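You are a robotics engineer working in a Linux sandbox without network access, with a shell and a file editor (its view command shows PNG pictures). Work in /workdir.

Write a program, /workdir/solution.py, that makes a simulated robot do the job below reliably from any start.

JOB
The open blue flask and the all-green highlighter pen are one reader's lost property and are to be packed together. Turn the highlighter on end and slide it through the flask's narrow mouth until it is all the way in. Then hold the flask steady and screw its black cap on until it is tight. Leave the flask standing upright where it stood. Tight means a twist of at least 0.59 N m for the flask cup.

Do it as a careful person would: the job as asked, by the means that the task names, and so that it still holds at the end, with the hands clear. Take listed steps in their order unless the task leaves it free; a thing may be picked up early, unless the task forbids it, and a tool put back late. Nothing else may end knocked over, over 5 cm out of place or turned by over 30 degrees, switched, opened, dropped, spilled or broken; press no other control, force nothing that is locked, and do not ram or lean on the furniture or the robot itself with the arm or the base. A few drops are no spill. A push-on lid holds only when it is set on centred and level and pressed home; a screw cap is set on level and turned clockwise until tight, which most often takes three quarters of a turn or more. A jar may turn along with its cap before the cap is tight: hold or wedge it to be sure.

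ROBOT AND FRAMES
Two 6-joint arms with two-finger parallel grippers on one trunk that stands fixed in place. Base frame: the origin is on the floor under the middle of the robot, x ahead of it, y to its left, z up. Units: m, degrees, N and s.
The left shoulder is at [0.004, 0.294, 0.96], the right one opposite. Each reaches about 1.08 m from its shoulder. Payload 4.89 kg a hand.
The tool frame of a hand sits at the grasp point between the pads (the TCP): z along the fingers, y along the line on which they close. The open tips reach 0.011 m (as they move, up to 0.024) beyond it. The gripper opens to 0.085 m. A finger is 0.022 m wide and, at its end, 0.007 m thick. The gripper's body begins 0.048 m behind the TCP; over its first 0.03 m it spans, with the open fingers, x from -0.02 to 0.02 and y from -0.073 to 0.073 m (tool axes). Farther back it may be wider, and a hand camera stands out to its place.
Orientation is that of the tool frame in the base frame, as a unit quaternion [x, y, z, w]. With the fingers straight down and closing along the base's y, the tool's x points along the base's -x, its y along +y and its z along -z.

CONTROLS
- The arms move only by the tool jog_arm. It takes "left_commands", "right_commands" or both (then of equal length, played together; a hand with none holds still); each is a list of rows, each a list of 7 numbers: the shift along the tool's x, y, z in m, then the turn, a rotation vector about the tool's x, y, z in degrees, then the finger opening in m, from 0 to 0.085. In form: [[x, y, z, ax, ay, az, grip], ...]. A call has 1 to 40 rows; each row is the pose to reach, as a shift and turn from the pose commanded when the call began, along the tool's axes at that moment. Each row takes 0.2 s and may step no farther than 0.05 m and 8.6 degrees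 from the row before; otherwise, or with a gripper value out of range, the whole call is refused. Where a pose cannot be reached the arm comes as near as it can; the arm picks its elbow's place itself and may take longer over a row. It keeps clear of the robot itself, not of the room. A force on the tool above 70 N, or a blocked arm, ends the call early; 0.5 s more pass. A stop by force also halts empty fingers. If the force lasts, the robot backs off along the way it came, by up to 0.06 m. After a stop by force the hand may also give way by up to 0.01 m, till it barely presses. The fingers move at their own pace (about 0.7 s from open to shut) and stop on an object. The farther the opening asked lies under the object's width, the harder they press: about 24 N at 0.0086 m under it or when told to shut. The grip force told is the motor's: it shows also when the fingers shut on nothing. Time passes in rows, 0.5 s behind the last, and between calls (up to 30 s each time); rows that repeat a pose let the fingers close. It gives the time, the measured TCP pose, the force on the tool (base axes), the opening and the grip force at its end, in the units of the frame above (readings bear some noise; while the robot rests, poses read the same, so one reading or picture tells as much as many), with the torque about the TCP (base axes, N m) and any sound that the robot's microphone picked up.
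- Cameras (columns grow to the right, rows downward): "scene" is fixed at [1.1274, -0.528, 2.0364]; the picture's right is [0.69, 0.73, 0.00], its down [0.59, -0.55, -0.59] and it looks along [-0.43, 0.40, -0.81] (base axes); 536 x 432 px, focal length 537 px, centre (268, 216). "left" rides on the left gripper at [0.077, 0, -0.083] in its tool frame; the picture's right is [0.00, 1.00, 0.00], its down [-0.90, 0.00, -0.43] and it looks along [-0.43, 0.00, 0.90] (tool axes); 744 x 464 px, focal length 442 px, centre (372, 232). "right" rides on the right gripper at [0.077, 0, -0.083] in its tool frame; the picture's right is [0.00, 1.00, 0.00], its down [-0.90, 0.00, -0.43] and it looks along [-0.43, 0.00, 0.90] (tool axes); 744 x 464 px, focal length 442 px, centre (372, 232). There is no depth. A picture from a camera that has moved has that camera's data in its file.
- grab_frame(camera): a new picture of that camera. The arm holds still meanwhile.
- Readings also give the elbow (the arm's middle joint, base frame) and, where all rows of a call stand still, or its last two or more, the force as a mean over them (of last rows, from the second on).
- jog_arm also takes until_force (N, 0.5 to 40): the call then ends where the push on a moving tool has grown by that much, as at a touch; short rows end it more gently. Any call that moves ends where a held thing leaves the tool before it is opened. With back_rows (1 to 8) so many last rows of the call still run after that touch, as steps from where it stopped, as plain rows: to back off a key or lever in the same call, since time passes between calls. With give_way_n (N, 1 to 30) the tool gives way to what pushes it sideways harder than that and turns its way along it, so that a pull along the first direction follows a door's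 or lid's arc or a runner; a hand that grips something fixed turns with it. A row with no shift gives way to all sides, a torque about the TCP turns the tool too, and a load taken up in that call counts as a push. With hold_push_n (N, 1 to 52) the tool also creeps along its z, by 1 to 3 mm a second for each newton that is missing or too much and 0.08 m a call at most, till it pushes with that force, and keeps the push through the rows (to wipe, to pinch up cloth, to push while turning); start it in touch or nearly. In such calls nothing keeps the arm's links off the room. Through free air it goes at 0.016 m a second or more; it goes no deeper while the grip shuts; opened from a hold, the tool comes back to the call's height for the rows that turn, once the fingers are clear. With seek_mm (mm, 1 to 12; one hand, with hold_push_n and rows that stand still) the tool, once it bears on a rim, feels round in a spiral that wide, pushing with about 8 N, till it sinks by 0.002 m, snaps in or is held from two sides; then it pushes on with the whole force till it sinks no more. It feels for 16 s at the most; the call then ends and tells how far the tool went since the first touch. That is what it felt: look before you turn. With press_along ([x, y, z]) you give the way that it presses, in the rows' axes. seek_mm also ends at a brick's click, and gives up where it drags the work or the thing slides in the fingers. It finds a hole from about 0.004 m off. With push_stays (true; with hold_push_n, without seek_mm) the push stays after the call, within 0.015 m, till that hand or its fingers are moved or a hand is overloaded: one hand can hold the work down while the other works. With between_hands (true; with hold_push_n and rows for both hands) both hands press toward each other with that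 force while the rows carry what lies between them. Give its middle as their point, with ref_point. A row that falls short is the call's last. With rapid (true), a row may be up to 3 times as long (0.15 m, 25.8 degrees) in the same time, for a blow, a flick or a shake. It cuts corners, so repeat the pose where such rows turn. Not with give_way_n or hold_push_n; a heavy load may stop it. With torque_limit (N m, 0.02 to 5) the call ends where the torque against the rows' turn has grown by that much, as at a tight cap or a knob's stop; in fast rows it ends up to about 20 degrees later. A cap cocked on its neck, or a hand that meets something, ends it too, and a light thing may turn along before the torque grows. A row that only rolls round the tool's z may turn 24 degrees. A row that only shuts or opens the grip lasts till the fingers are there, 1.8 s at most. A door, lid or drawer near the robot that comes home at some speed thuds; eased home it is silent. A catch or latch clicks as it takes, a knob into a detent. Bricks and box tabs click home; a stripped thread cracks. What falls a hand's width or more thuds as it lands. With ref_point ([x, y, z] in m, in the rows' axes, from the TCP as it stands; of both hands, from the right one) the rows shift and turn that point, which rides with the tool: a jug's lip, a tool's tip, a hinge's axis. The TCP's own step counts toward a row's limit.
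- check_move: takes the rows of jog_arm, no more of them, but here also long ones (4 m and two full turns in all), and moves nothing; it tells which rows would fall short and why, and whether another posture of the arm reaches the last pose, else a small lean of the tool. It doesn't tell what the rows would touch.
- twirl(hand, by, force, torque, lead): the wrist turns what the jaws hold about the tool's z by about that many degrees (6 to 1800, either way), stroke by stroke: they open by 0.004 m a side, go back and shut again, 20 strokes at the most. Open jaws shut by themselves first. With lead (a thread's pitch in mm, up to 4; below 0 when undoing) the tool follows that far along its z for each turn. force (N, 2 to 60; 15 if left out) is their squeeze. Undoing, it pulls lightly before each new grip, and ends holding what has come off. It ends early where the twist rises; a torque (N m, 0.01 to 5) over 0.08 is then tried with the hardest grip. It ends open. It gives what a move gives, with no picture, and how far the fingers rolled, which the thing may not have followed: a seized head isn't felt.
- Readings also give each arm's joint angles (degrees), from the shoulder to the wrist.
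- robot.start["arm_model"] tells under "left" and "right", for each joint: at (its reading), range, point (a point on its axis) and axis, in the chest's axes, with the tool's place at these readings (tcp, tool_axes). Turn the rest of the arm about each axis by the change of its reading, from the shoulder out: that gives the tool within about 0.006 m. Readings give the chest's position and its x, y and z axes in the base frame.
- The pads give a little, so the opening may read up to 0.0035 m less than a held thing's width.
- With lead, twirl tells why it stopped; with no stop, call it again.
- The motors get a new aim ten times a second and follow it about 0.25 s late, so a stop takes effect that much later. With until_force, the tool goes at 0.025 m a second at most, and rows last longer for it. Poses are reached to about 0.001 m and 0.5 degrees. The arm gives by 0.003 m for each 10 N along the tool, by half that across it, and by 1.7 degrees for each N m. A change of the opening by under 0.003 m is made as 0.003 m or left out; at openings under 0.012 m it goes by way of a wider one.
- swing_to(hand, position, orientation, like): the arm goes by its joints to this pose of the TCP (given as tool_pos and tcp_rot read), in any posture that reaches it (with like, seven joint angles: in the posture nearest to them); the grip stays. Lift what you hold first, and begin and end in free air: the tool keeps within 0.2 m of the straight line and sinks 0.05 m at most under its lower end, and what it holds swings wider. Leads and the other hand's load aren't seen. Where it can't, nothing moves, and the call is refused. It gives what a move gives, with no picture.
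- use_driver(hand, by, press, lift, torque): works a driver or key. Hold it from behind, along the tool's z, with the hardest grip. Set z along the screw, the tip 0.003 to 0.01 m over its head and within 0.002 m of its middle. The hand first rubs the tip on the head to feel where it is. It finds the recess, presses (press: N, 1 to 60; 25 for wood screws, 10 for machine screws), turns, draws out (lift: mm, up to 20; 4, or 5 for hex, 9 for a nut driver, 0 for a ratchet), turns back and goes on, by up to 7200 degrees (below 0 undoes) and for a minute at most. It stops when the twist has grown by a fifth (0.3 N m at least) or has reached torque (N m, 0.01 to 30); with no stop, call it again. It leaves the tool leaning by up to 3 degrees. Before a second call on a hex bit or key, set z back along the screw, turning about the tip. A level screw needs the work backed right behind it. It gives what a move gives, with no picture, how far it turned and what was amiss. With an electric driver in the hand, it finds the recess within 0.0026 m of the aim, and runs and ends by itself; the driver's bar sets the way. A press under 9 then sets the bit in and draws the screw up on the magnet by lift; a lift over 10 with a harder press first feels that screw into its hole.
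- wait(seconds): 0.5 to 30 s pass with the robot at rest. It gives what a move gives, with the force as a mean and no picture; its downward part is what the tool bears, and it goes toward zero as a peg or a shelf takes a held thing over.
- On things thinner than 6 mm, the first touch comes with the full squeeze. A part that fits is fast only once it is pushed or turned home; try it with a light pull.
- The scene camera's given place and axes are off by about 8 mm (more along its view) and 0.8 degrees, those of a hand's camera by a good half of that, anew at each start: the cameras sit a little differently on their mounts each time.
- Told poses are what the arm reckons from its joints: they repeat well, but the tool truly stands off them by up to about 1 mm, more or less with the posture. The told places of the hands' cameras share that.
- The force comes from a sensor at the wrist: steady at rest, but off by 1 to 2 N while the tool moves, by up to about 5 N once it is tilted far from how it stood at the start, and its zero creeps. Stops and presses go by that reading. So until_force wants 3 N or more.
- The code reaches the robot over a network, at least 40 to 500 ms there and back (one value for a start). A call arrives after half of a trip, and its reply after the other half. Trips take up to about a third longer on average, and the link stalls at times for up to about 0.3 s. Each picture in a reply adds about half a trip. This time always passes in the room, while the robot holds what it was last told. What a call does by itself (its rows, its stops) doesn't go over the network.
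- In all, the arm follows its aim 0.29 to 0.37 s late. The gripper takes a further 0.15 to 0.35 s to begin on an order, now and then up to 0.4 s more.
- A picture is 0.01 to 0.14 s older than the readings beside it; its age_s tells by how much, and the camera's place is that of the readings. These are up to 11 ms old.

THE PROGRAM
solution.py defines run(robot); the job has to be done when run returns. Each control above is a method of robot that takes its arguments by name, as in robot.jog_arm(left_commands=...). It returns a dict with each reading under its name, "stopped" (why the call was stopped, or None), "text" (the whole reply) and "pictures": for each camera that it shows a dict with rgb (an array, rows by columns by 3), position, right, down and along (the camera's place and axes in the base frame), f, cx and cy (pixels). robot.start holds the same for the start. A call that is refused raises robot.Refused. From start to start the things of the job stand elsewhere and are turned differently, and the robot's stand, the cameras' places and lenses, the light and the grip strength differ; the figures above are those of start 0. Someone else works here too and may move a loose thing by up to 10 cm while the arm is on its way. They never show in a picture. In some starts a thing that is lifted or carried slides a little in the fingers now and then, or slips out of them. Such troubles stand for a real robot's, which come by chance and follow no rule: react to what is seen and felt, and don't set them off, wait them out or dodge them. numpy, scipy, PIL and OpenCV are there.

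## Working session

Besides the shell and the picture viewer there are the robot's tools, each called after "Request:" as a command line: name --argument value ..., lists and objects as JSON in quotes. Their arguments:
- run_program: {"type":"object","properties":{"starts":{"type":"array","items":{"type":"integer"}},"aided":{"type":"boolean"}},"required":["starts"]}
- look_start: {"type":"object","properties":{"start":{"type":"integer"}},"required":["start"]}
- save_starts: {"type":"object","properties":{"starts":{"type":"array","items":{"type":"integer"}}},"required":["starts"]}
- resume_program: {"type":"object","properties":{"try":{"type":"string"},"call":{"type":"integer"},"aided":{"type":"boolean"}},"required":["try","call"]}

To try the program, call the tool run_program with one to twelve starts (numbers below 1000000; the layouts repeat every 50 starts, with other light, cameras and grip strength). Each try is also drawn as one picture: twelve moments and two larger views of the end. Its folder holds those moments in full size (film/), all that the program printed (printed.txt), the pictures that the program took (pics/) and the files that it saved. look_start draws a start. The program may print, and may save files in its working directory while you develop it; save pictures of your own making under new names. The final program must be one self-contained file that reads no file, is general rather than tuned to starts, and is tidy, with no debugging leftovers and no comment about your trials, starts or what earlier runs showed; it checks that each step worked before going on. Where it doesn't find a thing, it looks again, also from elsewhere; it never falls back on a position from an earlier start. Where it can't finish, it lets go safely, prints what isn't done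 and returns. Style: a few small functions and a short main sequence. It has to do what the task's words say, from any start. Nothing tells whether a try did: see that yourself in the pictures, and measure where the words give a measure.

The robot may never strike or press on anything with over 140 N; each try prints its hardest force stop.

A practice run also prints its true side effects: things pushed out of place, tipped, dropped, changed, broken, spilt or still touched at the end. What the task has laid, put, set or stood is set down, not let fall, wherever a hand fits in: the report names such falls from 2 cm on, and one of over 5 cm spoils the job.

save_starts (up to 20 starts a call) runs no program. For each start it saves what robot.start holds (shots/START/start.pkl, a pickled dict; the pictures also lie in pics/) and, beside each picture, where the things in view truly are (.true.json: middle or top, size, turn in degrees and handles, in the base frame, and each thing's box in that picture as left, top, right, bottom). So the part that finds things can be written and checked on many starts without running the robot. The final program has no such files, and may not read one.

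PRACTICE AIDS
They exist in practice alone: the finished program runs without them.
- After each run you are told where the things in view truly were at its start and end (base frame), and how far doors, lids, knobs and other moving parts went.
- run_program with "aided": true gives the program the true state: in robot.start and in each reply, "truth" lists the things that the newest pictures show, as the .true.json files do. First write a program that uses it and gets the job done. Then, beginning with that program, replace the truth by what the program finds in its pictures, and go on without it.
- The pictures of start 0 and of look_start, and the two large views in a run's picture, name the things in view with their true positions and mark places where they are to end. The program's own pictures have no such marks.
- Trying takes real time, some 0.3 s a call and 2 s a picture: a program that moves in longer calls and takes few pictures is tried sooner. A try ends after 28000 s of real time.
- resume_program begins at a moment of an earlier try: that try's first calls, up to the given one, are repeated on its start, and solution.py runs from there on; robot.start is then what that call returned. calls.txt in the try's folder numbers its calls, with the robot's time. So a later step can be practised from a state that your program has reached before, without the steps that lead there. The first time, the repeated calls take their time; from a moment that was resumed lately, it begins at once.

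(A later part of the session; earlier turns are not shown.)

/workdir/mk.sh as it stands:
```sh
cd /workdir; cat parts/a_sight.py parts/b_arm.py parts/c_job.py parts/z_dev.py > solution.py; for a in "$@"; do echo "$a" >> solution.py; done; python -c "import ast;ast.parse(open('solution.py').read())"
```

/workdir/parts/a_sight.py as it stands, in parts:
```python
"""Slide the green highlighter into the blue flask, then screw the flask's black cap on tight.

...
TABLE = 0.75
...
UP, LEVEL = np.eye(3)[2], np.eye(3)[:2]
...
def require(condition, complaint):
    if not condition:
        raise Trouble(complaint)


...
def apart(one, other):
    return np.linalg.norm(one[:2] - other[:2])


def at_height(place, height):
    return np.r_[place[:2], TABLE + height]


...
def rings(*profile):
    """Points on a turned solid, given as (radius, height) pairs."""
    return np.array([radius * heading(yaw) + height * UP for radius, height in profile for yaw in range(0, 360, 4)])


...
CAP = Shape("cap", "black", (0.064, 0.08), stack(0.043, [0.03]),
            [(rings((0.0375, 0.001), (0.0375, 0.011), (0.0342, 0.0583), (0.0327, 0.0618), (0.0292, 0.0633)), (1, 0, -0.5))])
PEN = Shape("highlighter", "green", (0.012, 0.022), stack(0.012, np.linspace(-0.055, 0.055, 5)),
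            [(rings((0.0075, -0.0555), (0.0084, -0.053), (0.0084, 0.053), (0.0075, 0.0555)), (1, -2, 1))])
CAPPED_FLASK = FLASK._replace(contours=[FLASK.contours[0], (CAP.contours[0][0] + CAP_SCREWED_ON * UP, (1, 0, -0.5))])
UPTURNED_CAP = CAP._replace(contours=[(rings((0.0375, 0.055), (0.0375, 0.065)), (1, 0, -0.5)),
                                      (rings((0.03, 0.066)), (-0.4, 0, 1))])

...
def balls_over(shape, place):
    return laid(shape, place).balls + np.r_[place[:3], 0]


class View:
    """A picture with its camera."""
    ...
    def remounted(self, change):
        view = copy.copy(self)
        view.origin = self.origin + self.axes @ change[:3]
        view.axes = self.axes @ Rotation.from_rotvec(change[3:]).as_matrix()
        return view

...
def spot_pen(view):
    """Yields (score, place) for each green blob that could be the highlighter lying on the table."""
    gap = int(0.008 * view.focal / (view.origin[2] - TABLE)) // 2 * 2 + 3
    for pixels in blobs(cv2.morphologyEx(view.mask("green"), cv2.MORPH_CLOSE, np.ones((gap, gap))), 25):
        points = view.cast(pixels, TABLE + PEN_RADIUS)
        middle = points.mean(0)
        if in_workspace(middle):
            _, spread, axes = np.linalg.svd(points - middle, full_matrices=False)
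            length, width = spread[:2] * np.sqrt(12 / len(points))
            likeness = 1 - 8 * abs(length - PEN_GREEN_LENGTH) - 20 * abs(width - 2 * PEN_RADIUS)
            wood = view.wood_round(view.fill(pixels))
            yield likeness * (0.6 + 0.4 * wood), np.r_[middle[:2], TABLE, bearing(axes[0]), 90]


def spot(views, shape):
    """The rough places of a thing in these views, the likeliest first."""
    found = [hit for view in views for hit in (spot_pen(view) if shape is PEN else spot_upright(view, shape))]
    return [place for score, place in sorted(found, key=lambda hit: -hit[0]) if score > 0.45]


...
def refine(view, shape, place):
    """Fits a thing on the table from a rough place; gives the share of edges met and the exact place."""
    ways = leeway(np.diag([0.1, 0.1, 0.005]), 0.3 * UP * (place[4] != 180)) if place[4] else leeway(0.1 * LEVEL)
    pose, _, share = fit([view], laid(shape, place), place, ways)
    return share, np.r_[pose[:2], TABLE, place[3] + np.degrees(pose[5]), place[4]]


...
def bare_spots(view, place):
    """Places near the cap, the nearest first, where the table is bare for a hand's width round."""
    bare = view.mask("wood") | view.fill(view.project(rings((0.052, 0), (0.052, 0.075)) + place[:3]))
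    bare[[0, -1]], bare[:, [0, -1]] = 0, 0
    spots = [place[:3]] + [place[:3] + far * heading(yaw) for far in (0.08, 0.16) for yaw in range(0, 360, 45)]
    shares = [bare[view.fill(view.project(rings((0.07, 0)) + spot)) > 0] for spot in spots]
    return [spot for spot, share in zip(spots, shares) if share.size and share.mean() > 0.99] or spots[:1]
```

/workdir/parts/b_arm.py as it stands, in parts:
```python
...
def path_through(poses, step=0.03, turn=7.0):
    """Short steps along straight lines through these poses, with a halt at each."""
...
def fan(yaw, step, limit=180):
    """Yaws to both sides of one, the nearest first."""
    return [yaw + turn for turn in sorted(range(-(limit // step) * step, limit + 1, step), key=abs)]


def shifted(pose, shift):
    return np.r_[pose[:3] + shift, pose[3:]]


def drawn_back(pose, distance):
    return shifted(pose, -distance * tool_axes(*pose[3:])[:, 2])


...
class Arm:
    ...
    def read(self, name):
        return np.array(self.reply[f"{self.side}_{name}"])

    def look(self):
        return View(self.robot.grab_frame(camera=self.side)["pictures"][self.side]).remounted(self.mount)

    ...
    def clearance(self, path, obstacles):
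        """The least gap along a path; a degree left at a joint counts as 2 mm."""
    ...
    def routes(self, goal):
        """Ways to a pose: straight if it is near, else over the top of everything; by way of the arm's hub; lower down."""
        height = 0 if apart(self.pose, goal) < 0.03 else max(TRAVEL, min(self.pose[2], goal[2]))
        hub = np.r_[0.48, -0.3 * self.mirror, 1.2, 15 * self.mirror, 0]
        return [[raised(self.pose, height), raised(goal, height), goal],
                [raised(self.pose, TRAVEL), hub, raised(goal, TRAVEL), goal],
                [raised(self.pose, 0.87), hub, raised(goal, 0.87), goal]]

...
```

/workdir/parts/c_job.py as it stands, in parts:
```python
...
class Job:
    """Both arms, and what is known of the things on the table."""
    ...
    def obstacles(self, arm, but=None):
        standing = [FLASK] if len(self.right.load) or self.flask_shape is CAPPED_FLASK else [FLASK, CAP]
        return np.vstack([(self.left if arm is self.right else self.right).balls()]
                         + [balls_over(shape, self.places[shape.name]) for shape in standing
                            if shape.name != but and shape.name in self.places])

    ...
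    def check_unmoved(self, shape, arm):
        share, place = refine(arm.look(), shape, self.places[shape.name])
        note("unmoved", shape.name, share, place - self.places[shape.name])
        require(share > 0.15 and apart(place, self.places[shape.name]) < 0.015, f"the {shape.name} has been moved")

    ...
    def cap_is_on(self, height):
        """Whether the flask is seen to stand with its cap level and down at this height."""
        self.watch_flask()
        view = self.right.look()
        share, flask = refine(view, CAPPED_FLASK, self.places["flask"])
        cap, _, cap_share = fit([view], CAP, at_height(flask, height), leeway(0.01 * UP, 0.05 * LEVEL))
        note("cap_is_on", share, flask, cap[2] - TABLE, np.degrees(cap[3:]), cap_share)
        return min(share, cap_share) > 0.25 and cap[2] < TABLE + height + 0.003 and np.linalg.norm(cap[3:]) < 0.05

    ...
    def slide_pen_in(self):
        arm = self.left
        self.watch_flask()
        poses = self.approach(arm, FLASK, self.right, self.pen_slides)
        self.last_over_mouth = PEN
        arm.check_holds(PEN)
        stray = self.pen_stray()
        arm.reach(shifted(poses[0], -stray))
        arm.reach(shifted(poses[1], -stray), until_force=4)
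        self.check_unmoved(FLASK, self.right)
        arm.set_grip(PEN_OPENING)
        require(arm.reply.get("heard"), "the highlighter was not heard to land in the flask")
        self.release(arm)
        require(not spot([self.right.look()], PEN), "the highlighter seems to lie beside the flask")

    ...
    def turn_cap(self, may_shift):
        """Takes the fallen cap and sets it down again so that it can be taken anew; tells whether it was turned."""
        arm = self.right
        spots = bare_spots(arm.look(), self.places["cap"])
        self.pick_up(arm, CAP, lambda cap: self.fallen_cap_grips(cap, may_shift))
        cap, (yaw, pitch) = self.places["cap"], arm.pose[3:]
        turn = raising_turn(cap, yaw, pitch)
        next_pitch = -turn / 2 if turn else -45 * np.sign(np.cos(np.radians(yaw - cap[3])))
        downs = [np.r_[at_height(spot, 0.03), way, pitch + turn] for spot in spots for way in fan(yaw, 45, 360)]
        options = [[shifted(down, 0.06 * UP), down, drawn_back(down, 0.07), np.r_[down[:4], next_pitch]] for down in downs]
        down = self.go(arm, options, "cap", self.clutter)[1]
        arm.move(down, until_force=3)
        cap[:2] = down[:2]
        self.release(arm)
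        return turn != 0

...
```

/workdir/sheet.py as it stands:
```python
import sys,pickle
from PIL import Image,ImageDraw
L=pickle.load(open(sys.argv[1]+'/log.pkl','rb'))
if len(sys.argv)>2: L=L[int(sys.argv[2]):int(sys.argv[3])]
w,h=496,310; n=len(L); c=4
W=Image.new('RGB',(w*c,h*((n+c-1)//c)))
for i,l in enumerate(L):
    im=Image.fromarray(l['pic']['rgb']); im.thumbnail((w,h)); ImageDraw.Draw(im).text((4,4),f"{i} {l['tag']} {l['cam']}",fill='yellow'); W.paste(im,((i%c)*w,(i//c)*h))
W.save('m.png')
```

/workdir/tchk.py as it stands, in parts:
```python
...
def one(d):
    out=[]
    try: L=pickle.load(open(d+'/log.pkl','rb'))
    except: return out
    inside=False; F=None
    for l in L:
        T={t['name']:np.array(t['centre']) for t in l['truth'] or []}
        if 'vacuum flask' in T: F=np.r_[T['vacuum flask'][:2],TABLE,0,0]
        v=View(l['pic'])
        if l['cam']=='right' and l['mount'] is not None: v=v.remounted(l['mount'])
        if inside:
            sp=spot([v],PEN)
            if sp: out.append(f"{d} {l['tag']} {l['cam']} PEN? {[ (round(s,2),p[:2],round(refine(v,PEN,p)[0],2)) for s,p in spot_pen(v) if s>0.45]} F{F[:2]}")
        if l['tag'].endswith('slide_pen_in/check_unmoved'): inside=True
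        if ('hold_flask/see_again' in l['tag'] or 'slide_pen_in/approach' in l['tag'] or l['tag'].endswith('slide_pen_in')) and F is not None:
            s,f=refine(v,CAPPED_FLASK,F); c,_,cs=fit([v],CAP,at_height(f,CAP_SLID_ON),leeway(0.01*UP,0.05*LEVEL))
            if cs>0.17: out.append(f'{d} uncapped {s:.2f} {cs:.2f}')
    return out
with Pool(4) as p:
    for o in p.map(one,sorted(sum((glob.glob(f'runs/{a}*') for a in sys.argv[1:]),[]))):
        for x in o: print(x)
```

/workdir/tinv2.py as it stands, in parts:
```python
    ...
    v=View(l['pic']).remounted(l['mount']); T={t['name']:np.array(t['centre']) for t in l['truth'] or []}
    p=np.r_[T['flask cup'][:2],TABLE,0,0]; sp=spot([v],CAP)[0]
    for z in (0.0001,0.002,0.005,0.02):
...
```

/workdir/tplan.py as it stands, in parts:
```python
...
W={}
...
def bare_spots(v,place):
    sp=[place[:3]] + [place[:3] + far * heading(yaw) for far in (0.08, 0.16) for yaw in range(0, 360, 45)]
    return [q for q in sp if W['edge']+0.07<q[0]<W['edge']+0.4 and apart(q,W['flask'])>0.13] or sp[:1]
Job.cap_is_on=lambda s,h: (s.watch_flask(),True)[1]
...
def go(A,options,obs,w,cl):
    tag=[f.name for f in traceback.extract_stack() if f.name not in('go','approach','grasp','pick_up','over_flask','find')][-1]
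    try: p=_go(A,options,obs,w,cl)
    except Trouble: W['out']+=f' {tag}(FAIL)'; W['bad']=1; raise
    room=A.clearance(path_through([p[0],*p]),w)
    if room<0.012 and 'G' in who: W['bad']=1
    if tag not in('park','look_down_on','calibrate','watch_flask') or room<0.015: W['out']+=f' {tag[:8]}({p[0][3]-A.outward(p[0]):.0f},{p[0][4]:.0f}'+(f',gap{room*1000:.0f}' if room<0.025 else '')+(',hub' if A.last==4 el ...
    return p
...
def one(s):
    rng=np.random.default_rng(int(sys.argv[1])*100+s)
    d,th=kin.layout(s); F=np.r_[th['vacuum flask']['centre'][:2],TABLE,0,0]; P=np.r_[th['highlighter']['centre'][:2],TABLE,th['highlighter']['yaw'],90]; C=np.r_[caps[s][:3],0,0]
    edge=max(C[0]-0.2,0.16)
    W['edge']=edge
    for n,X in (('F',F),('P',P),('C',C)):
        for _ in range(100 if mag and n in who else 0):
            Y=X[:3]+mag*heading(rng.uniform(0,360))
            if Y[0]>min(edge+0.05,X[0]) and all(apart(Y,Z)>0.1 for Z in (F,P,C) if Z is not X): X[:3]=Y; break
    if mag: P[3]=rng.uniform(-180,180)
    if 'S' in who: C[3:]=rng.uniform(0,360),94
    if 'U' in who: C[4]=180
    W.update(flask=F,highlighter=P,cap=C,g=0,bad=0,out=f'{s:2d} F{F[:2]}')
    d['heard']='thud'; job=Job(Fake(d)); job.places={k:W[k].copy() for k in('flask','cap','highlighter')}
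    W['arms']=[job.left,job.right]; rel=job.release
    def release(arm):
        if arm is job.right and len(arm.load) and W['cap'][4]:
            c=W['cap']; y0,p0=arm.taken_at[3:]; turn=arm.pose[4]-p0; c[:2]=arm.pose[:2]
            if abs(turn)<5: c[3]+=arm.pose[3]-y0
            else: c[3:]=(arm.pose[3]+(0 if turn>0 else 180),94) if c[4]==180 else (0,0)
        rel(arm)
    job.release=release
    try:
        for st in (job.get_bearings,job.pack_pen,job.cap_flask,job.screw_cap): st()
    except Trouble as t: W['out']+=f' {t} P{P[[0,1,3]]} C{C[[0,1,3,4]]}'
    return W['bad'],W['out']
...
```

View /workdir/m.png

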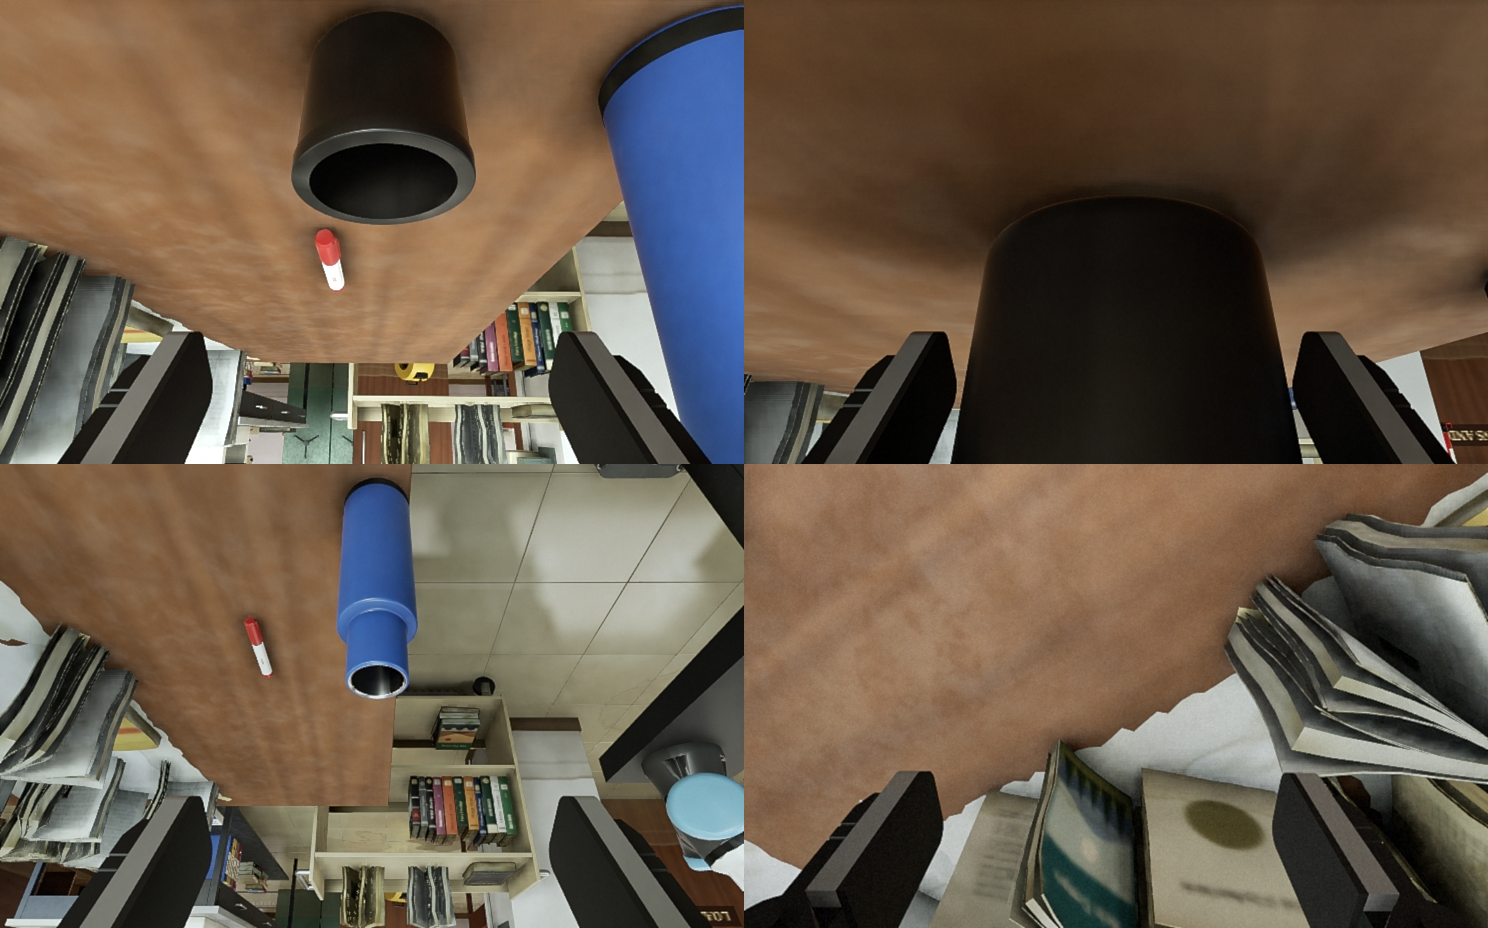

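```bash
cd /workdir && python - <<'E'
def sub(f,a,b):
    s=open(f).read(); assert s.count(a)==1,(f,a,s.count(a)); open(f,'w').write(s.replace(a,b))
A='parts/a_sight.py'
sub(A,'''UPTURNED_CAP = CAP._replace(contours=[(rings((0.0375, 0.055), (0.0375, 0.065)), (1, 0, -0.5)),
                                      (rings((0.03, 0.066)), (-0.4, 0, 1))])''','''UPTURNED_CAP = CAP._replace(contours=[(CAP.contours[0][0] * [1, 1, -1] + 0.066 * UP, (1, 0, -0.5)),
                                      (rings((0.03, 0.066)), (-0.4, 0, 1))])''')
E
cat > tpen2.py <<'E'
import pickle,glob,sys,numpy as np
from multiprocessing import Pool
np.set_printoptions(precision=2,suppress=True,linewidth=200)
def note(*a): pass
exec(open('parts/a_sight.py').read())
def one(d):
    out=[]
    try: L=pickle.load(open(d+'/log.pkl','rb'))
    except: return out
    for l in L:
        T={t['name']:t for t in l['truth'] or []}
        v=View(l['pic'])
        if l['cam']=='right' and l['mount'] is not None: v=v.remounted(l['mount'])
        if d.endswith('019_start13') and 'cap' in ''.join(T).replace('cup','cap') and ('unmoved' in l['tag'] or 'see_again' in l['tag']) and int(l['tag'].split()[0])<60:
            print(l['tag'],refine(v,CAP,np.r_[T['flask cup']['centre'][:2],TABLE,0,180]))
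        if not ('look_down_on' in l['tag'] or (l['cam']=='left' and 'see_again' in l['tag'])): continue
        for s,p in spot_pen(v):
            if s>0.4:
                true='highlighter' in T and apart(p,np.array(T['highlighter']['centre']))<0.04
                out.append((true,'near' if 'see_again' in l['tag'] else l['cam'],round(s,2),round(refine(v,PEN,p)[0],2)))
    return out
with Pool(4) as p:
    R=sum(p.map(one,sorted(sum((glob.glob(f'runs/{a}*') for a in sys.argv[1:]),[]))),[])
for k in sorted({r[:2] for r in R}):
    X=np.array([r[2:] for r in R if r[:2]==k]); print(k,len(X),'score',np.sort(X[:,0])[:4],np.sort(X[:,0])[-3:],'share',np.sort(X[:,1])[:5],np.sort(X[:,1])[-3:])
E
OMP_NUM_THREADS=1 python tpen2.py 016 017 018 019
```

```text
28 grasp/approach/see_again (np.float64(0.7125), array([  0.86,  -0.15,   0.75,   0.  , 180.  ]))
30 pick_up/grasp/check_unmoved (np.float64(0.10833333333333334), array([  0.86,  -0.15,   0.75,   0.  , 180.  ]))
52 grasp/approach/see_again (np.float64(0.7041666666666667), array([  0.86,  -0.15,   0.75,   0.  , 180.  ]))
54 pick_up/grasp/check_unmoved (np.float64(0.07083333333333333), array([  0.86,  -0.15,   0.75,   0.  , 180.  ]))
(np.False_, 'left') 5 score [0.41 0.41 0.42 0.52] [0.42 0.52 0.52] share [0.16 0.32 0.34 0.4  0.45] [0.34 0.4  0.45]
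(np.True_, 'left') 45 score [0.78 0.84 0.86 0.86] [0.97 0.97 0.97] share [0.8  0.81 0.87 0.88 0.91] [0.98 0.99 0.99]
(np.True_, 'near') 37 score [0.86 0.87 0.88 0.88] [0.95 0.95 0.95] share [0.54 0.61 0.62 0.66 0.67] [0.91 0.91 0.92]
(np.True_, 'right') 26 score [0.64 0.66 0.81 0.82] [0.92 0.93 0.94] share [0.62 0.68 0.84 0.86 0.87] [1. 1. 1.]
```

```bash
cd /workdir && python - <<'E'
def sub(f,a,b):
    s=open(f).read(); assert s.count(a)==1,(f,a,s.count(a)); open(f,'w').write(s.replace(a,b))
A,C='parts/a_sight.py','parts/c_job.py'
sub(A,'likeness * (0.6 + 0.4 * wood)','likeness * (0.45 + 0.55 * wood)')
sub(C,'''        require(share > 0.15 and apart(place''','''        least = 0.04 if shape is CAP else 0.25
        require(share > least and apart(place''')
sub(C,'''        require(not spot([self.right.look()], PEN), "the highlighter seems to lie beside the flask")''','''        require(all(apart(place, self.places["flask"]) > 0.2 for place in spot([self.right.look()], PEN)),
                "the highlighter seems to lie beside the flask")''')
sub(C,'min(share, cap_share) > 0.25','min(share, cap_share) > 0.3')
E
sh mk.sh "Job.pack_pen = lambda s: None"
```

```text
(no output)
```

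Request:
resume_program --try "017_start13" --call 129 --aided true

```text
start 13: the program ran to its end; ended at 674 s after 206 calls; force stops 0; side effects: none; picture: runs/020_start13/film.png
truly, at the start (base frame, m): highlighter middle [0.79, 0.34, 0.758], turned -51.0 degrees; vacuum flask middle [0.719, -0.147, 0.876], turned 82.0 degrees
truly, at the end (base frame, m): vacuum flask middle [0.719, -0.147, 0.876], turned 82.0 degrees
Trouble: the right hand finds no clear way
Trouble: the right hand finds no clear way
Trouble: the right hand finds no clear way
Trouble: the right hand finds no clear way
Trouble: the right hand finds no clear way
Trouble: the right hand finds no clear way
Not done: setting the cap on; screwing the cap tight
```

```bash
cd /workdir && grep -v " turn " runs/020_start13/notes.txt | cut -c1-190 | sed -n 14,62p; python sheet.py runs/020_start13 4 16
```

```text
[22|303] go right look_down_on [ 0.789 -0.187  1.139 17.708  0.   ]
[23|303] measure cap [  0.863   -0.1504   0.75     0.     180.    ] 0.8375
[27|311] go right approach [ 0.863 -0.204  0.9   90.    40.   ]
[28|311] measure cap [  0.8637  -0.1512   0.75     0.     180.    ] 0.725
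[30|318] unmoved cap 0.075 [0.0002 0.0018 0.     0.     0.    ]
[31|321]   T held flask cup [ 0.2362 -0.0973  5.5556] tilt 180 pitch 40.1 z 0.783
[31|321] grasp cap 0.0724
[32|323] TROUBLE the right hand finds no clear way
[36|329] go right put_back [ 0.864 -0.153  0.867 90.124 40.125]
[42|346] go right park [ 0.42 -0.5   1.18  0.    0.  ]
[47|355] go left park [0.42 0.5  1.18 0.   0.  ]
[50|362] go right look_down_on [ 0.642 -0.179  1.232 22.488  0.   ]
[51|362] measure flask [ 0.7192 -0.1472  0.75    0.      0.    ] 0.7625
[53|365] go right look_down_on [ 0.784 -0.178  1.139 18.495  0.   ]
[54|365] measure cap [  0.8638  -0.1506   0.75     0.     180.    ] 0.825
[58|374] go right approach [ 0.864 -0.204  0.9   90.    40.   ]
[59|374] measure cap [  0.8641  -0.1511   0.75     0.     180.    ] 0.6958
[61|381] unmoved cap 0.0667 [0.0002 0.002  0.     0.     0.    ]
[62|383]   T held flask cup [0.5628 0.475  5.1583] tilt 180 pitch 40.2 z 0.783
[62|383] grasp cap 0.0724
[63|385]   T held flask cup [ 5.0596 -0.3729  7.1135] tilt 174 pitch 40.0 z 0.839
[63|385] TROUBLE the right hand finds no clear way
[67|392] go right put_back [ 0.864 -0.153  0.867 89.959 40.201]
[68|396] STOP stopped in row 4 (right hand): the force on the tool changed by as much as 
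[69|398]   T MOVED flask cup [ 0.867 -0.151  0.783] yaw 63.0 tilt 180 from [ 0.864 -0.152  0.786] L [0.4198, 0.5001, 1.1799] R [0.8637, -0.1527, 0.7953]
[73|408] go right park [ 0.42 -0.5   1.18  0.    0.  ]
[78|417] go left park [0.42 0.5  1.18 0.   0.  ]
[81|424] go right look_down_on [ 0.642 -0.179  1.232 22.479  0.   ]
[82|424] measure flask [ 0.719  -0.1475  0.75    0.      0.    ] 0.7646
[84|428] go right look_down_on [ 0.785 -0.178  1.139 18.492  0.   ]
[85|428] measure cap [  0.8669  -0.1518   0.75     0.     180.    ] 0.8375
[89|436] go right approach [ 0.867 -0.205  0.9   90.    40.   ]
[90|436] measure cap [  0.8676  -0.1526   0.75     0.     180.    ] 0.7208
[92|443] unmoved cap 0.075 [0.0002 0.0021 0.     0.     0.    ]
[93|445]   T held flask cup [-0.2903  0.3191  6.5041] tilt 180 pitch 39.9 z 0.783
[93|445] grasp cap 0.0721
[94|447] TROUBLE the right hand finds no clear way
[98|454] go right put_back [ 0.867 -0.155  0.868 89.744 39.945]
[104|471] go right park [ 0.42 -0.5   1.18  0.    0.  ]
[109|480] go left park [0.42 0.5  1.18 0.   0.  ]
[112|487] go right look_down_on [ 0.642 -0.179  1.232 22.467  0.   ]
[113|487] measure flask [ 0.7194 -0.1475  0.75    0.      0.    ] 0.7688
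[115|490] go right look_down_on [ 0.788 -0.179  1.139 18.321  0.   ]
[116|490] measure cap [  0.8669  -0.1523   0.75     0.     180.    ] 0.8417
[120|499] go right approach [ 0.867 -0.205  0.9   90.    40.   ]
[121|499] measure cap [  0.8674  -0.1531   0.75     0.     180.    ] 0.7333
[123|505] unmoved cap 0.0667 [0.0004 0.0023 0.     0.     0.    ]
[124|508]   T held flask cup [0.2755 0.3035 5.7734] tilt 180 pitch 40.0 z 0.783
[124|508] grasp cap 0.0721
```

View /workdir/m.png

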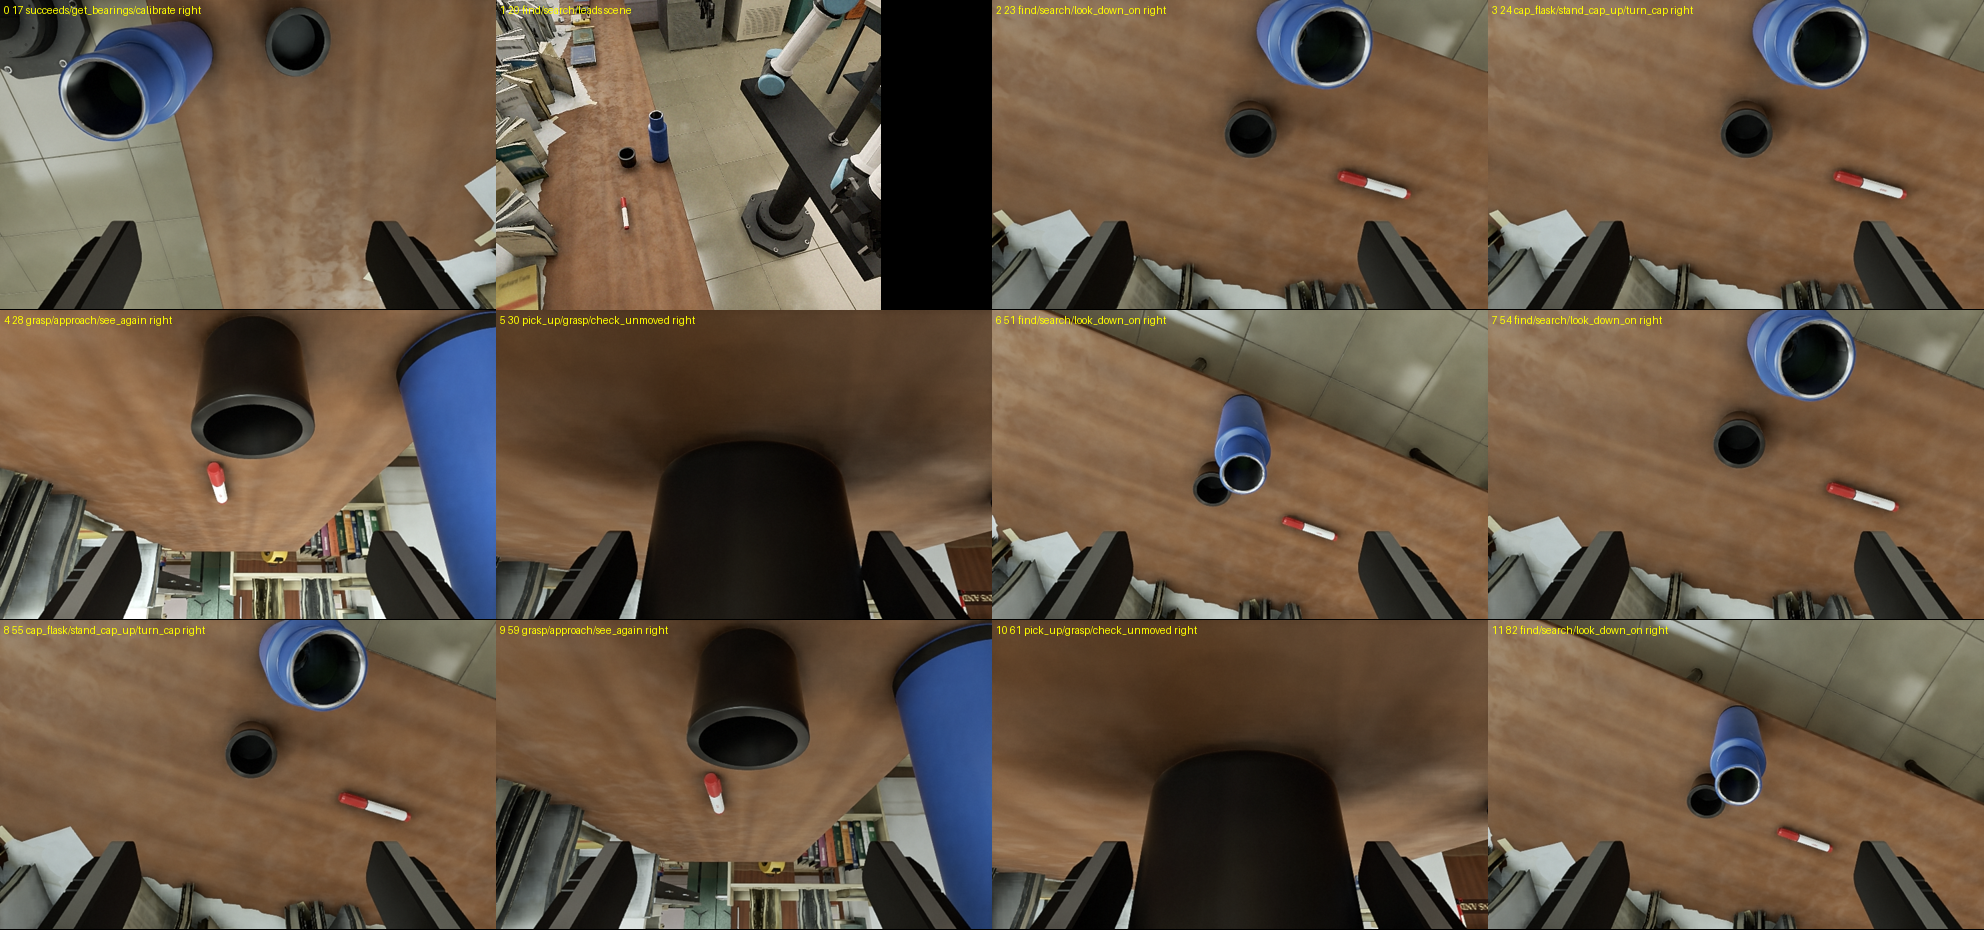

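```bash
cd /workdir && cat > tdbg.py <<'E'
import pickle,numpy as np,collections
np.set_printoptions(precision=3,suppress=True,linewidth=200)
def note(*a): pass
exec(''.join(open(f'parts/{p}.py').read() for p in ('a_sight','b_arm','c_job')))
L={l['tag'].split()[0]:l for l in pickle.load(open('runs/020_start13/log.pkl','rb'))}
l=L['24']; cap=np.array([0.863,-0.1504,.75,0,180]); v=View(l['pic']).remounted(l['mount'])
spots=bare_spots(v,cap); print(np.array(spots)[:,:2].tolist())
class F: start=dict(L['30']['reply'],pictures={})
job=Job(F); job.places=dict(flask=np.array([0.719,-0.147,.75,0,0]),cap=cap); arm=job.right
balls=balls_over(CAP,cap); arm.load=np.c_[(balls[:, :3] - arm.pose[:3]) @ arm.axes, balls[:, 3]]; arm.grip=0
arm.pose[2]+=0.06; yaw,pitch=arm.pose[3:]; print(arm.pose)
for sp in spots:
    for way in fan(yaw,45,360):
        down=np.r_[at_height(sp,0.03),way,pitch-90]
        P=[shifted(down, 0.06 * UP), down, drawn_back(down, 0.07), np.r_[down[:4], 45]]
        r=[arm.clearance(path_through([P[0],*P[:k]]),job.obstacles(arm)) for k in (1,2,3,4)]
        if r[0]>-1 and max(r)>0: print(sp[:2],round(way),np.array(r),np.array([arm.clearance(path_through([arm.pose,*q])[2:],job.obstacles(arm)) for q in arm.routes(P[0])]))
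E
OMP_NUM_THREADS=1 python tdbg.py | head -40
```

```text
[[0.863, -0.1504], [0.943, -0.1504], [0.9195685424949238, -0.09383145750507621], [0.863, -0.0704], [0.8064314575050762, -0.2069685424949238], [0.863, -0.2304], [0.9195685424949238, -0.20696854249492383], [1.023, -0.1504], [0.9761370849898476, -0.037262915010152414], [0.863, 0.009599999999999997], [0.7498629150101523, -0.2635370849898476], [0.863, -0.3104], [0.9761370849898475, -0.2635370849898476]]
[ 0.864 -0.153  0.847 90.18  40.126]
[ 0.863 -0.15 ] 225 [ 0.016  0.016 -0.01  -1.   ] [-1. -1. -1.]
[ 0.863 -0.15 ] -90 [ 0.037  0.037  0.037 -0.058] [-0.001  0.037 -0.025]
[ 0.863 -0.15 ] 270 [ 0.037  0.037  0.037 -0.058] [-1. -1. -1.]
[ 0.863 -0.15 ] -135 [ 0.016  0.016 -0.01  -1.   ] [-0.01   0.016 -0.024]
[ 0.943 -0.15 ] 225 [ 0.036  0.036  0.036 -1.   ] [-1. -1. -1.]
[ 0.943 -0.15 ] -90 [ 0.066  0.037  0.037 -1.   ] [-1.    -1.    -0.021]
[ 0.943 -0.15 ] 270 [ 0.066  0.037  0.037 -1.   ] [-1. -1. -1.]
[ 0.943 -0.15 ] -135 [ 0.036  0.036  0.036 -1.   ] [-1.     0.036 -0.021]
[ 0.92  -0.094] -90 [ 0.07   0.037  0.037 -1.   ] [-1.    -1.    -0.039]
[ 0.92  -0.094] 270 [ 0.07   0.037  0.037 -1.   ] [-1. -1. -1.]
[ 0.863 -0.07 ] -90 [ 0.029  0.021  0.021 -1.   ] [-1.     0.029 -0.07 ]
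[ 0.863 -0.07 ] 270 [ 0.029  0.021  0.021 -1.   ] [-1. -1. -1.]
[ 0.806 -0.207] -45 [ 0.016  0.016 -1.    -1.   ] [-1.    -1.    -0.021]
[ 0.806 -0.207] -90 [ 0.019  0.019  0.019 -0.053] [-1.     0.019 -0.021]
[ 0.806 -0.207] 270 [ 0.019  0.019  0.019 -0.053] [-1. -1. -1.]
[ 0.806 -0.207] 315 [ 0.016  0.016 -1.    -1.   ] [-1. -1. -1.]
[ 0.863 -0.23 ] 90 [ 0.006 -0.015 -0.035 -0.035] [-1.    -1.    -0.021]
[ 0.863 -0.23 ] 225 [ 0.045  0.037  0.037 -1.   ] [-1. -1. -1.]
[ 0.863 -0.23 ] -90 [ 0.072  0.037  0.037 -0.038] [-1.     0.044 -0.021]
[ 0.863 -0.23 ] 270 [ 0.072  0.037  0.037 -0.038] [-1. -1. -1.]
[ 0.863 -0.23 ] -135 [ 0.045  0.037  0.037 -1.   ] [-1.     0.044 -0.021]
[ 0.863 -0.23 ] -270 [ 0.006 -0.015 -0.035 -0.035] [-1. -1. -1.]
[ 0.863 -0.23 ] 450 [ 0.006 -0.015 -0.035 -0.035] [-1. -1. -1.]
[ 0.92  -0.207] 225 [ 0.064  0.037  0.037 -1.   ] [-1. -1. -1.]
[ 0.92  -0.207] -90 [ 0.071  0.037  0.037 -1.   ] [-1.    -1.    -0.021]
[ 0.92  -0.207] 270 [ 0.071  0.037  0.037 -1.   ] [-1. -1. -1.]
[ 0.92  -0.207] -135 [ 0.064  0.037  0.037 -1.   ] [-1.     0.044 -0.021]
[ 1.023 -0.15 ] 225 [ 0.055  0.037  0.037 -1.   ] [-1. -1. -1.]
[ 1.023 -0.15 ] -135 [ 0.055  0.037  0.037 -1.   ] [-1.     0.044 -0.021]
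[0.863 0.01 ] 135 [ 0.015  0.007  0.007 -1.   ] [-1.     0.002 -0.042]
[0.863 0.01 ] -225 [ 0.015  0.007  0.007 -1.   ] [-1. -1. -1.]
[ 0.75  -0.264] -45 [ 0.031  0.031  0.031 -0.026] [-1.    -1.    -0.021]
[ 0.75  -0.264] 225 [ 0.03  0.03  0.03 -0.02] [-1. -1. -1.]
[ 0.75  -0.264] -90 [ 0.031  0.031  0.031 -0.058] [ 0.023  0.031 -0.021]
[ 0.75  -0.264] 270 [ 0.031  0.031  0.031 -0.058] [-1. -1. -1.]
[ 0.75  -0.264] -135 [ 0.03  0.03  0.03 -0.02] [ 0.03   0.03  -0.021]
[ 0.75  -0.264] 315 [ 0.031  0.031  0.031 -0.026] [-1. -1. -1.]
[ 0.863 -0.31 ] 225 [ 0.083  0.037  0.037 -1.   ] [-1. -1. -1.]
```

```bash
cd /workdir && python - <<'E'
def sub(f,a,b):
    s=open(f).read(); assert s.count(a)==1,(f,a,s.count(a)); open(f,'w').write(s.replace(a,b))
A,C,T='parts/a_sight.py','parts/c_job.py','tplan.py'
sub(A,'"""Places near the cap, the nearest first, where','"""Places round the cap where')
sub(A,'for far in (0.08, 0.16) for yaw in range(0, 360, 45)]','for far in (0.08, 0.16, 0.24, 0.31) for yaw in range(0, 360, 20)]')
sub(C,'''        spots = bare_spots(arm.look(), self.places["cap"])
''','''        spots = sorted(bare_spots(arm.look(), self.places["cap"]),
                       key=lambda spot: abs(apart(spot, arm.base) - 0.55) - min(apart(spot, self.places["flask"]), 0.3))
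''')
sub(C,'for spot in spots for way in fan(yaw, 45, 360)]','for spot in spots[:8] for way in fan(yaw, 30, 360)]')
sub(T,'for far in (0.08, 0.16) for yaw in range(0, 360, 45)]','for far in (0.08, 0.16, 0.24, 0.31) for yaw in range(0, 360, 20)]')
sub(T,"W['edge']+0.07<q[0]<W['edge']+0.4 and","W['edge']+0.07<q[0]<W['edge']+0.3 and abs(q[0]-place[0])<0.17 and")
sub(T,"edge=max(C[0]-0.2,0.16)","edge=max(min(C[0]-0.14,F[0]-0.045),0.16)")
sub('tdbg.py','for sp in spots:','spots=sorted(spots,key=lambda spot: abs(apart(spot, arm.base) - 0.55) - min(apart(spot, job.places["flask"]), 0.3))[:8]\nfor sp in spots:')
sub('tdbg.py','max(r)>0','min(r)>0')
sub('tdbg.py','print(np.array(spots)[:,:2].tolist())','print(len(spots))')
E
export OMP_NUM_THREADS=1; python tdbg.py | head -12; python tplan.py 2 0.1 CU | cut -c1-200; echo; python tplan.py 3 0.17 CS | cut -c1-200; sh mk.sh "Job.pack_pen = lambda s: None"
```

```text
40
[ 0.864 -0.153  0.847 90.18  40.126]
[ 0.809 -0.456] 135 [0.049 0.037 0.037 0.022] [ 0.044  0.044 -0.021]
[ 0.809 -0.456] 225 [0.076 0.037 0.037 0.022] [-1. -1. -1.]
[ 0.809 -0.456] -90 [0.084 0.037 0.037 0.022] [-1.     0.044 -0.021]
[ 0.809 -0.456] 270 [0.084 0.037 0.037 0.022] [-1. -1. -1.]
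[ 0.809 -0.456] -135 [0.076 0.037 0.037 0.022] [ 0.032  0.044 -0.021]
[ 0.809 -0.456] -225 [0.049 0.037 0.037 0.022] [-1. -1. -1.]
[ 0.821 -0.387] 135 [0.024 0.015 0.008 0.008] [ 0.024  0.024 -0.021]
[ 0.821 -0.387] 225 [0.081 0.037 0.037 0.022] [-1. -1. -1.]
[ 0.821 -0.387] -135 [0.081 0.037 0.037 0.022] [ 0.007  0.044 -0.021]
[ 0.821 -0.387] -225 [0.024 0.015 0.008 0.008] [-1. -1. -1.]

17 F[ 0.82 -0.14] pack_pen(77,-20) slide_pe(0,70) turn_cap(-2,40) turn_cap(-1,40) turn_cap(FAIL) the right hand finds no clear way P[   0.69    0.36 -105.37] C[  0.71  -0.47 354.35  94.  ]
26 F[ 0.77 -0.28]  pack_pen(13,-20) slide_pe(-0,70) turn_cap(FAIL) the right hand finds no clear way P[0.69 0.38 9.93] C[  0.93  -0.4  313.26  94.  ]
44 F[ 0.77 -0.26]  pack_pen(-26,-20) slide_pe(0,70) turn_cap(4,40) turn_cap(4,40) turn_cap(FAIL) the right hand finds no clear way P[  0.67   0.37 -32.33] C[  0.68  -0.56 350.87  94.  ]
```

Request:
resume_program --try "017_start13" --call 129 --aided true

```text
start 13: the program ran to its end; ended at 722 s after 248 calls; force stops 0; side effects: none; picture: runs/021_start13/film.png
truly, at the start (base frame, m): highlighter middle [0.79, 0.34, 0.758], turned -51.0 degrees; vacuum flask middle [0.719, -0.147, 0.876], turned 82.0 degrees
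truly, at the end (base frame, m): vacuum flask middle [0.719, -0.147, 0.876], turned 82.0 degrees
Trouble: the right hand was stopped short
Trouble: the right hand was stopped short
Trouble: the cap is not to be seen
Trouble: the cap is not to be seen
Trouble: the cap is not to be seen
Trouble: the cap is not to be seen
Not done: setting the cap on; screwing the cap tight
```

```bash
cd /workdir && grep -v " turn " runs/021_start13/notes.txt | cut -c1-190 | sed -n 16,70p
```

```text
[27|311] go right approach [ 0.863 -0.204  0.9   90.    40.   ]
[28|311] measure cap [  0.8637  -0.1511   0.75     0.     180.    ] 0.7292
[30|318] unmoved cap 0.1333 [0.0002 0.0021 0.     0.     0.    ]
[31|321]   T held flask cup [0.8113 0.3883 5.1857] tilt 180 pitch 39.8 z 0.783
[31|321] grasp cap 0.0724
[33|323] check_move no: row 21, 22, 23, 24, 25, 26, 27, 28, 29, 30, 31, 32, 33, 34, 35, 36, 37, 38, 39, 40 (row 21: joint 6 at its end (1 is at the shoulder); short by 0.017 m and 110.0 degr
[34|323] check_move no: row 21, 22, 23, 24, 25, 26, 27, 28, 29, 30, 31, 32, 33, 34, 35, 36, 37, 38, 39, 40 (row 21: joint 6 at its end (1 is at the shoulder); short by 0.016 m and 104.0 degr
[35|323] check_move no: row 19, 20, 21, 22, 23, 24, 25, 26, 27, 28, 29, 30, 31, 32, 33, 34, 35, 36, 37, 38, 39, 40 (row 19: joint 6 at its end (1 is at the shoulder); short by 0.005 m and 10
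[37|328]   T held flask cup [ 2.0942 -0.3403  7.5232] tilt 163 pitch 18.5 z 1.145
[38|332]   T held flask cup [ 3.5571  0.2637 10.1078] tilt 117 pitch -31.2 z 1.131
[39|336] STOP stopped in row 18 (right hand): the held thing left the tool; the commanded
[39|336]   T MOVED flask cup [ 0.922 -0.578  0.783] yaw 77.0 tilt 180 from [ 0.749 -0.404  1.131] L [0.4202, 0.5007, 1.1801] R [0.9159, -0.4569, 0.8395]
[39|336] TROUBLE the right hand was stopped short
[46|353] go right park [ 0.42 -0.5   1.18  0.    0.  ]
[51|363] go left park [0.42 0.5  1.18 0.   0.  ]
[54|370] go right look_down_on [ 0.642 -0.179  1.232 22.484  0.   ]
[55|370] measure flask [ 0.7193 -0.1475  0.75    0.      0.    ] 0.7604
[57|373] go right look_down_on [ 0.784 -0.178  1.139 18.501  0.   ]
[60|379] go right park [ 0.42 -0.5   1.18  0.    0.  ]
[63|383] go right look_down_on [  0.736  -0.556   1.088 -11.374  20.   ]
[64|383] measure cap [  0.9217  -0.5788   0.75     0.     180.    ] 0.8958
[69|395] go right approach [  0.864  -0.479   0.838 120.    -50.   ]
[70|395] measure cap [  0.922   -0.5783   0.75     0.     180.    ] 0.6667
[72|402] unmoved cap 0.5125 [ 0.0004 -0.0003  0.      0.      0.    ]
[73|404]   T held flask cup [-2.066  -0.5704  5.6335] tilt 180 pitch -50.1 z 0.783
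[73|404] grasp cap 0.0732
[77|414] STOP stopped in row 10 (right hand): the held thing left the tool; the commanded
[77|414] HEARD thud, thud
[77|414] TROUBLE the right hand was stopped short
[83|427] go right park [ 0.42 -0.5   1.18  0.    0.  ]
[88|437] go left park [0.42 0.5  1.18 0.   0.  ]
[91|444] go right look_down_on [ 0.642 -0.18   1.232 22.454  0.   ]
[92|444] measure flask [ 0.7192 -0.1473  0.75    0.      0.    ] 0.7646
[94|449] go right look_down_on [  0.84   -0.563   1.139 -10.405   0.   ]
[97|454] go right park [ 0.42 -0.5   1.18  0.    0.  ]
[100|460] go right look_down_on [ 0.302 -0.069  1.109 55.376  0.   ]
[103|464] go right look_down_on [ 0.63  -0.046  1.109 33.275  0.   ]
[106|469] go right look_down_on [ 0.617 -0.359  1.109  6.242  0.   ]
[109|474] go right look_down_on [ 0.269 -0.37   1.109 13.57   0.   ]
[112|478] go right look_down_on [  0.374  -0.565   1.109 -24.775   0.   ]
[116|486] go right look_down_on [ 0.454  0.18   1.109 56.706  0.   ]
[117|486] TROUBLE the cap is not to be seen
[122|498] go right park [ 0.42 -0.5   1.18  0.    0.  ]
[127|506] go left park [0.42 0.5  1.18 0.   0.  ]
[130|513] go right look_down_on [ 0.642 -0.179  1.232 22.473  0.   ]
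[131|513] measure flask [ 0.7192 -0.1478  0.75    0.      0.    ] 0.7688
[133|519] go right look_down_on [  0.84   -0.563   1.139 -10.405   0.   ]
[136|524] go right park [ 0.42 -0.5   1.18  0.    0.  ]
[139|529] go right look_down_on [ 0.302 -0.069  1.109 55.376  0.   ]
[142|534] go right look_down_on [ 0.63  -0.046  1.109 33.275  0.   ]
[145|539] go right look_down_on [ 0.617 -0.359  1.109  6.242  0.   ]
[148|543] go right look_down_on [ 0.269 -0.37   1.109 13.57   0.   ]
[151|547] go right look_down_on [  0.374  -0.565   1.109 -24.775   0.   ]
[155|556] go right look_down_on [ 0.454  0.18   1.109 56.706  0.   ]
[156|556] TROUBLE the cap is not to be seen
```

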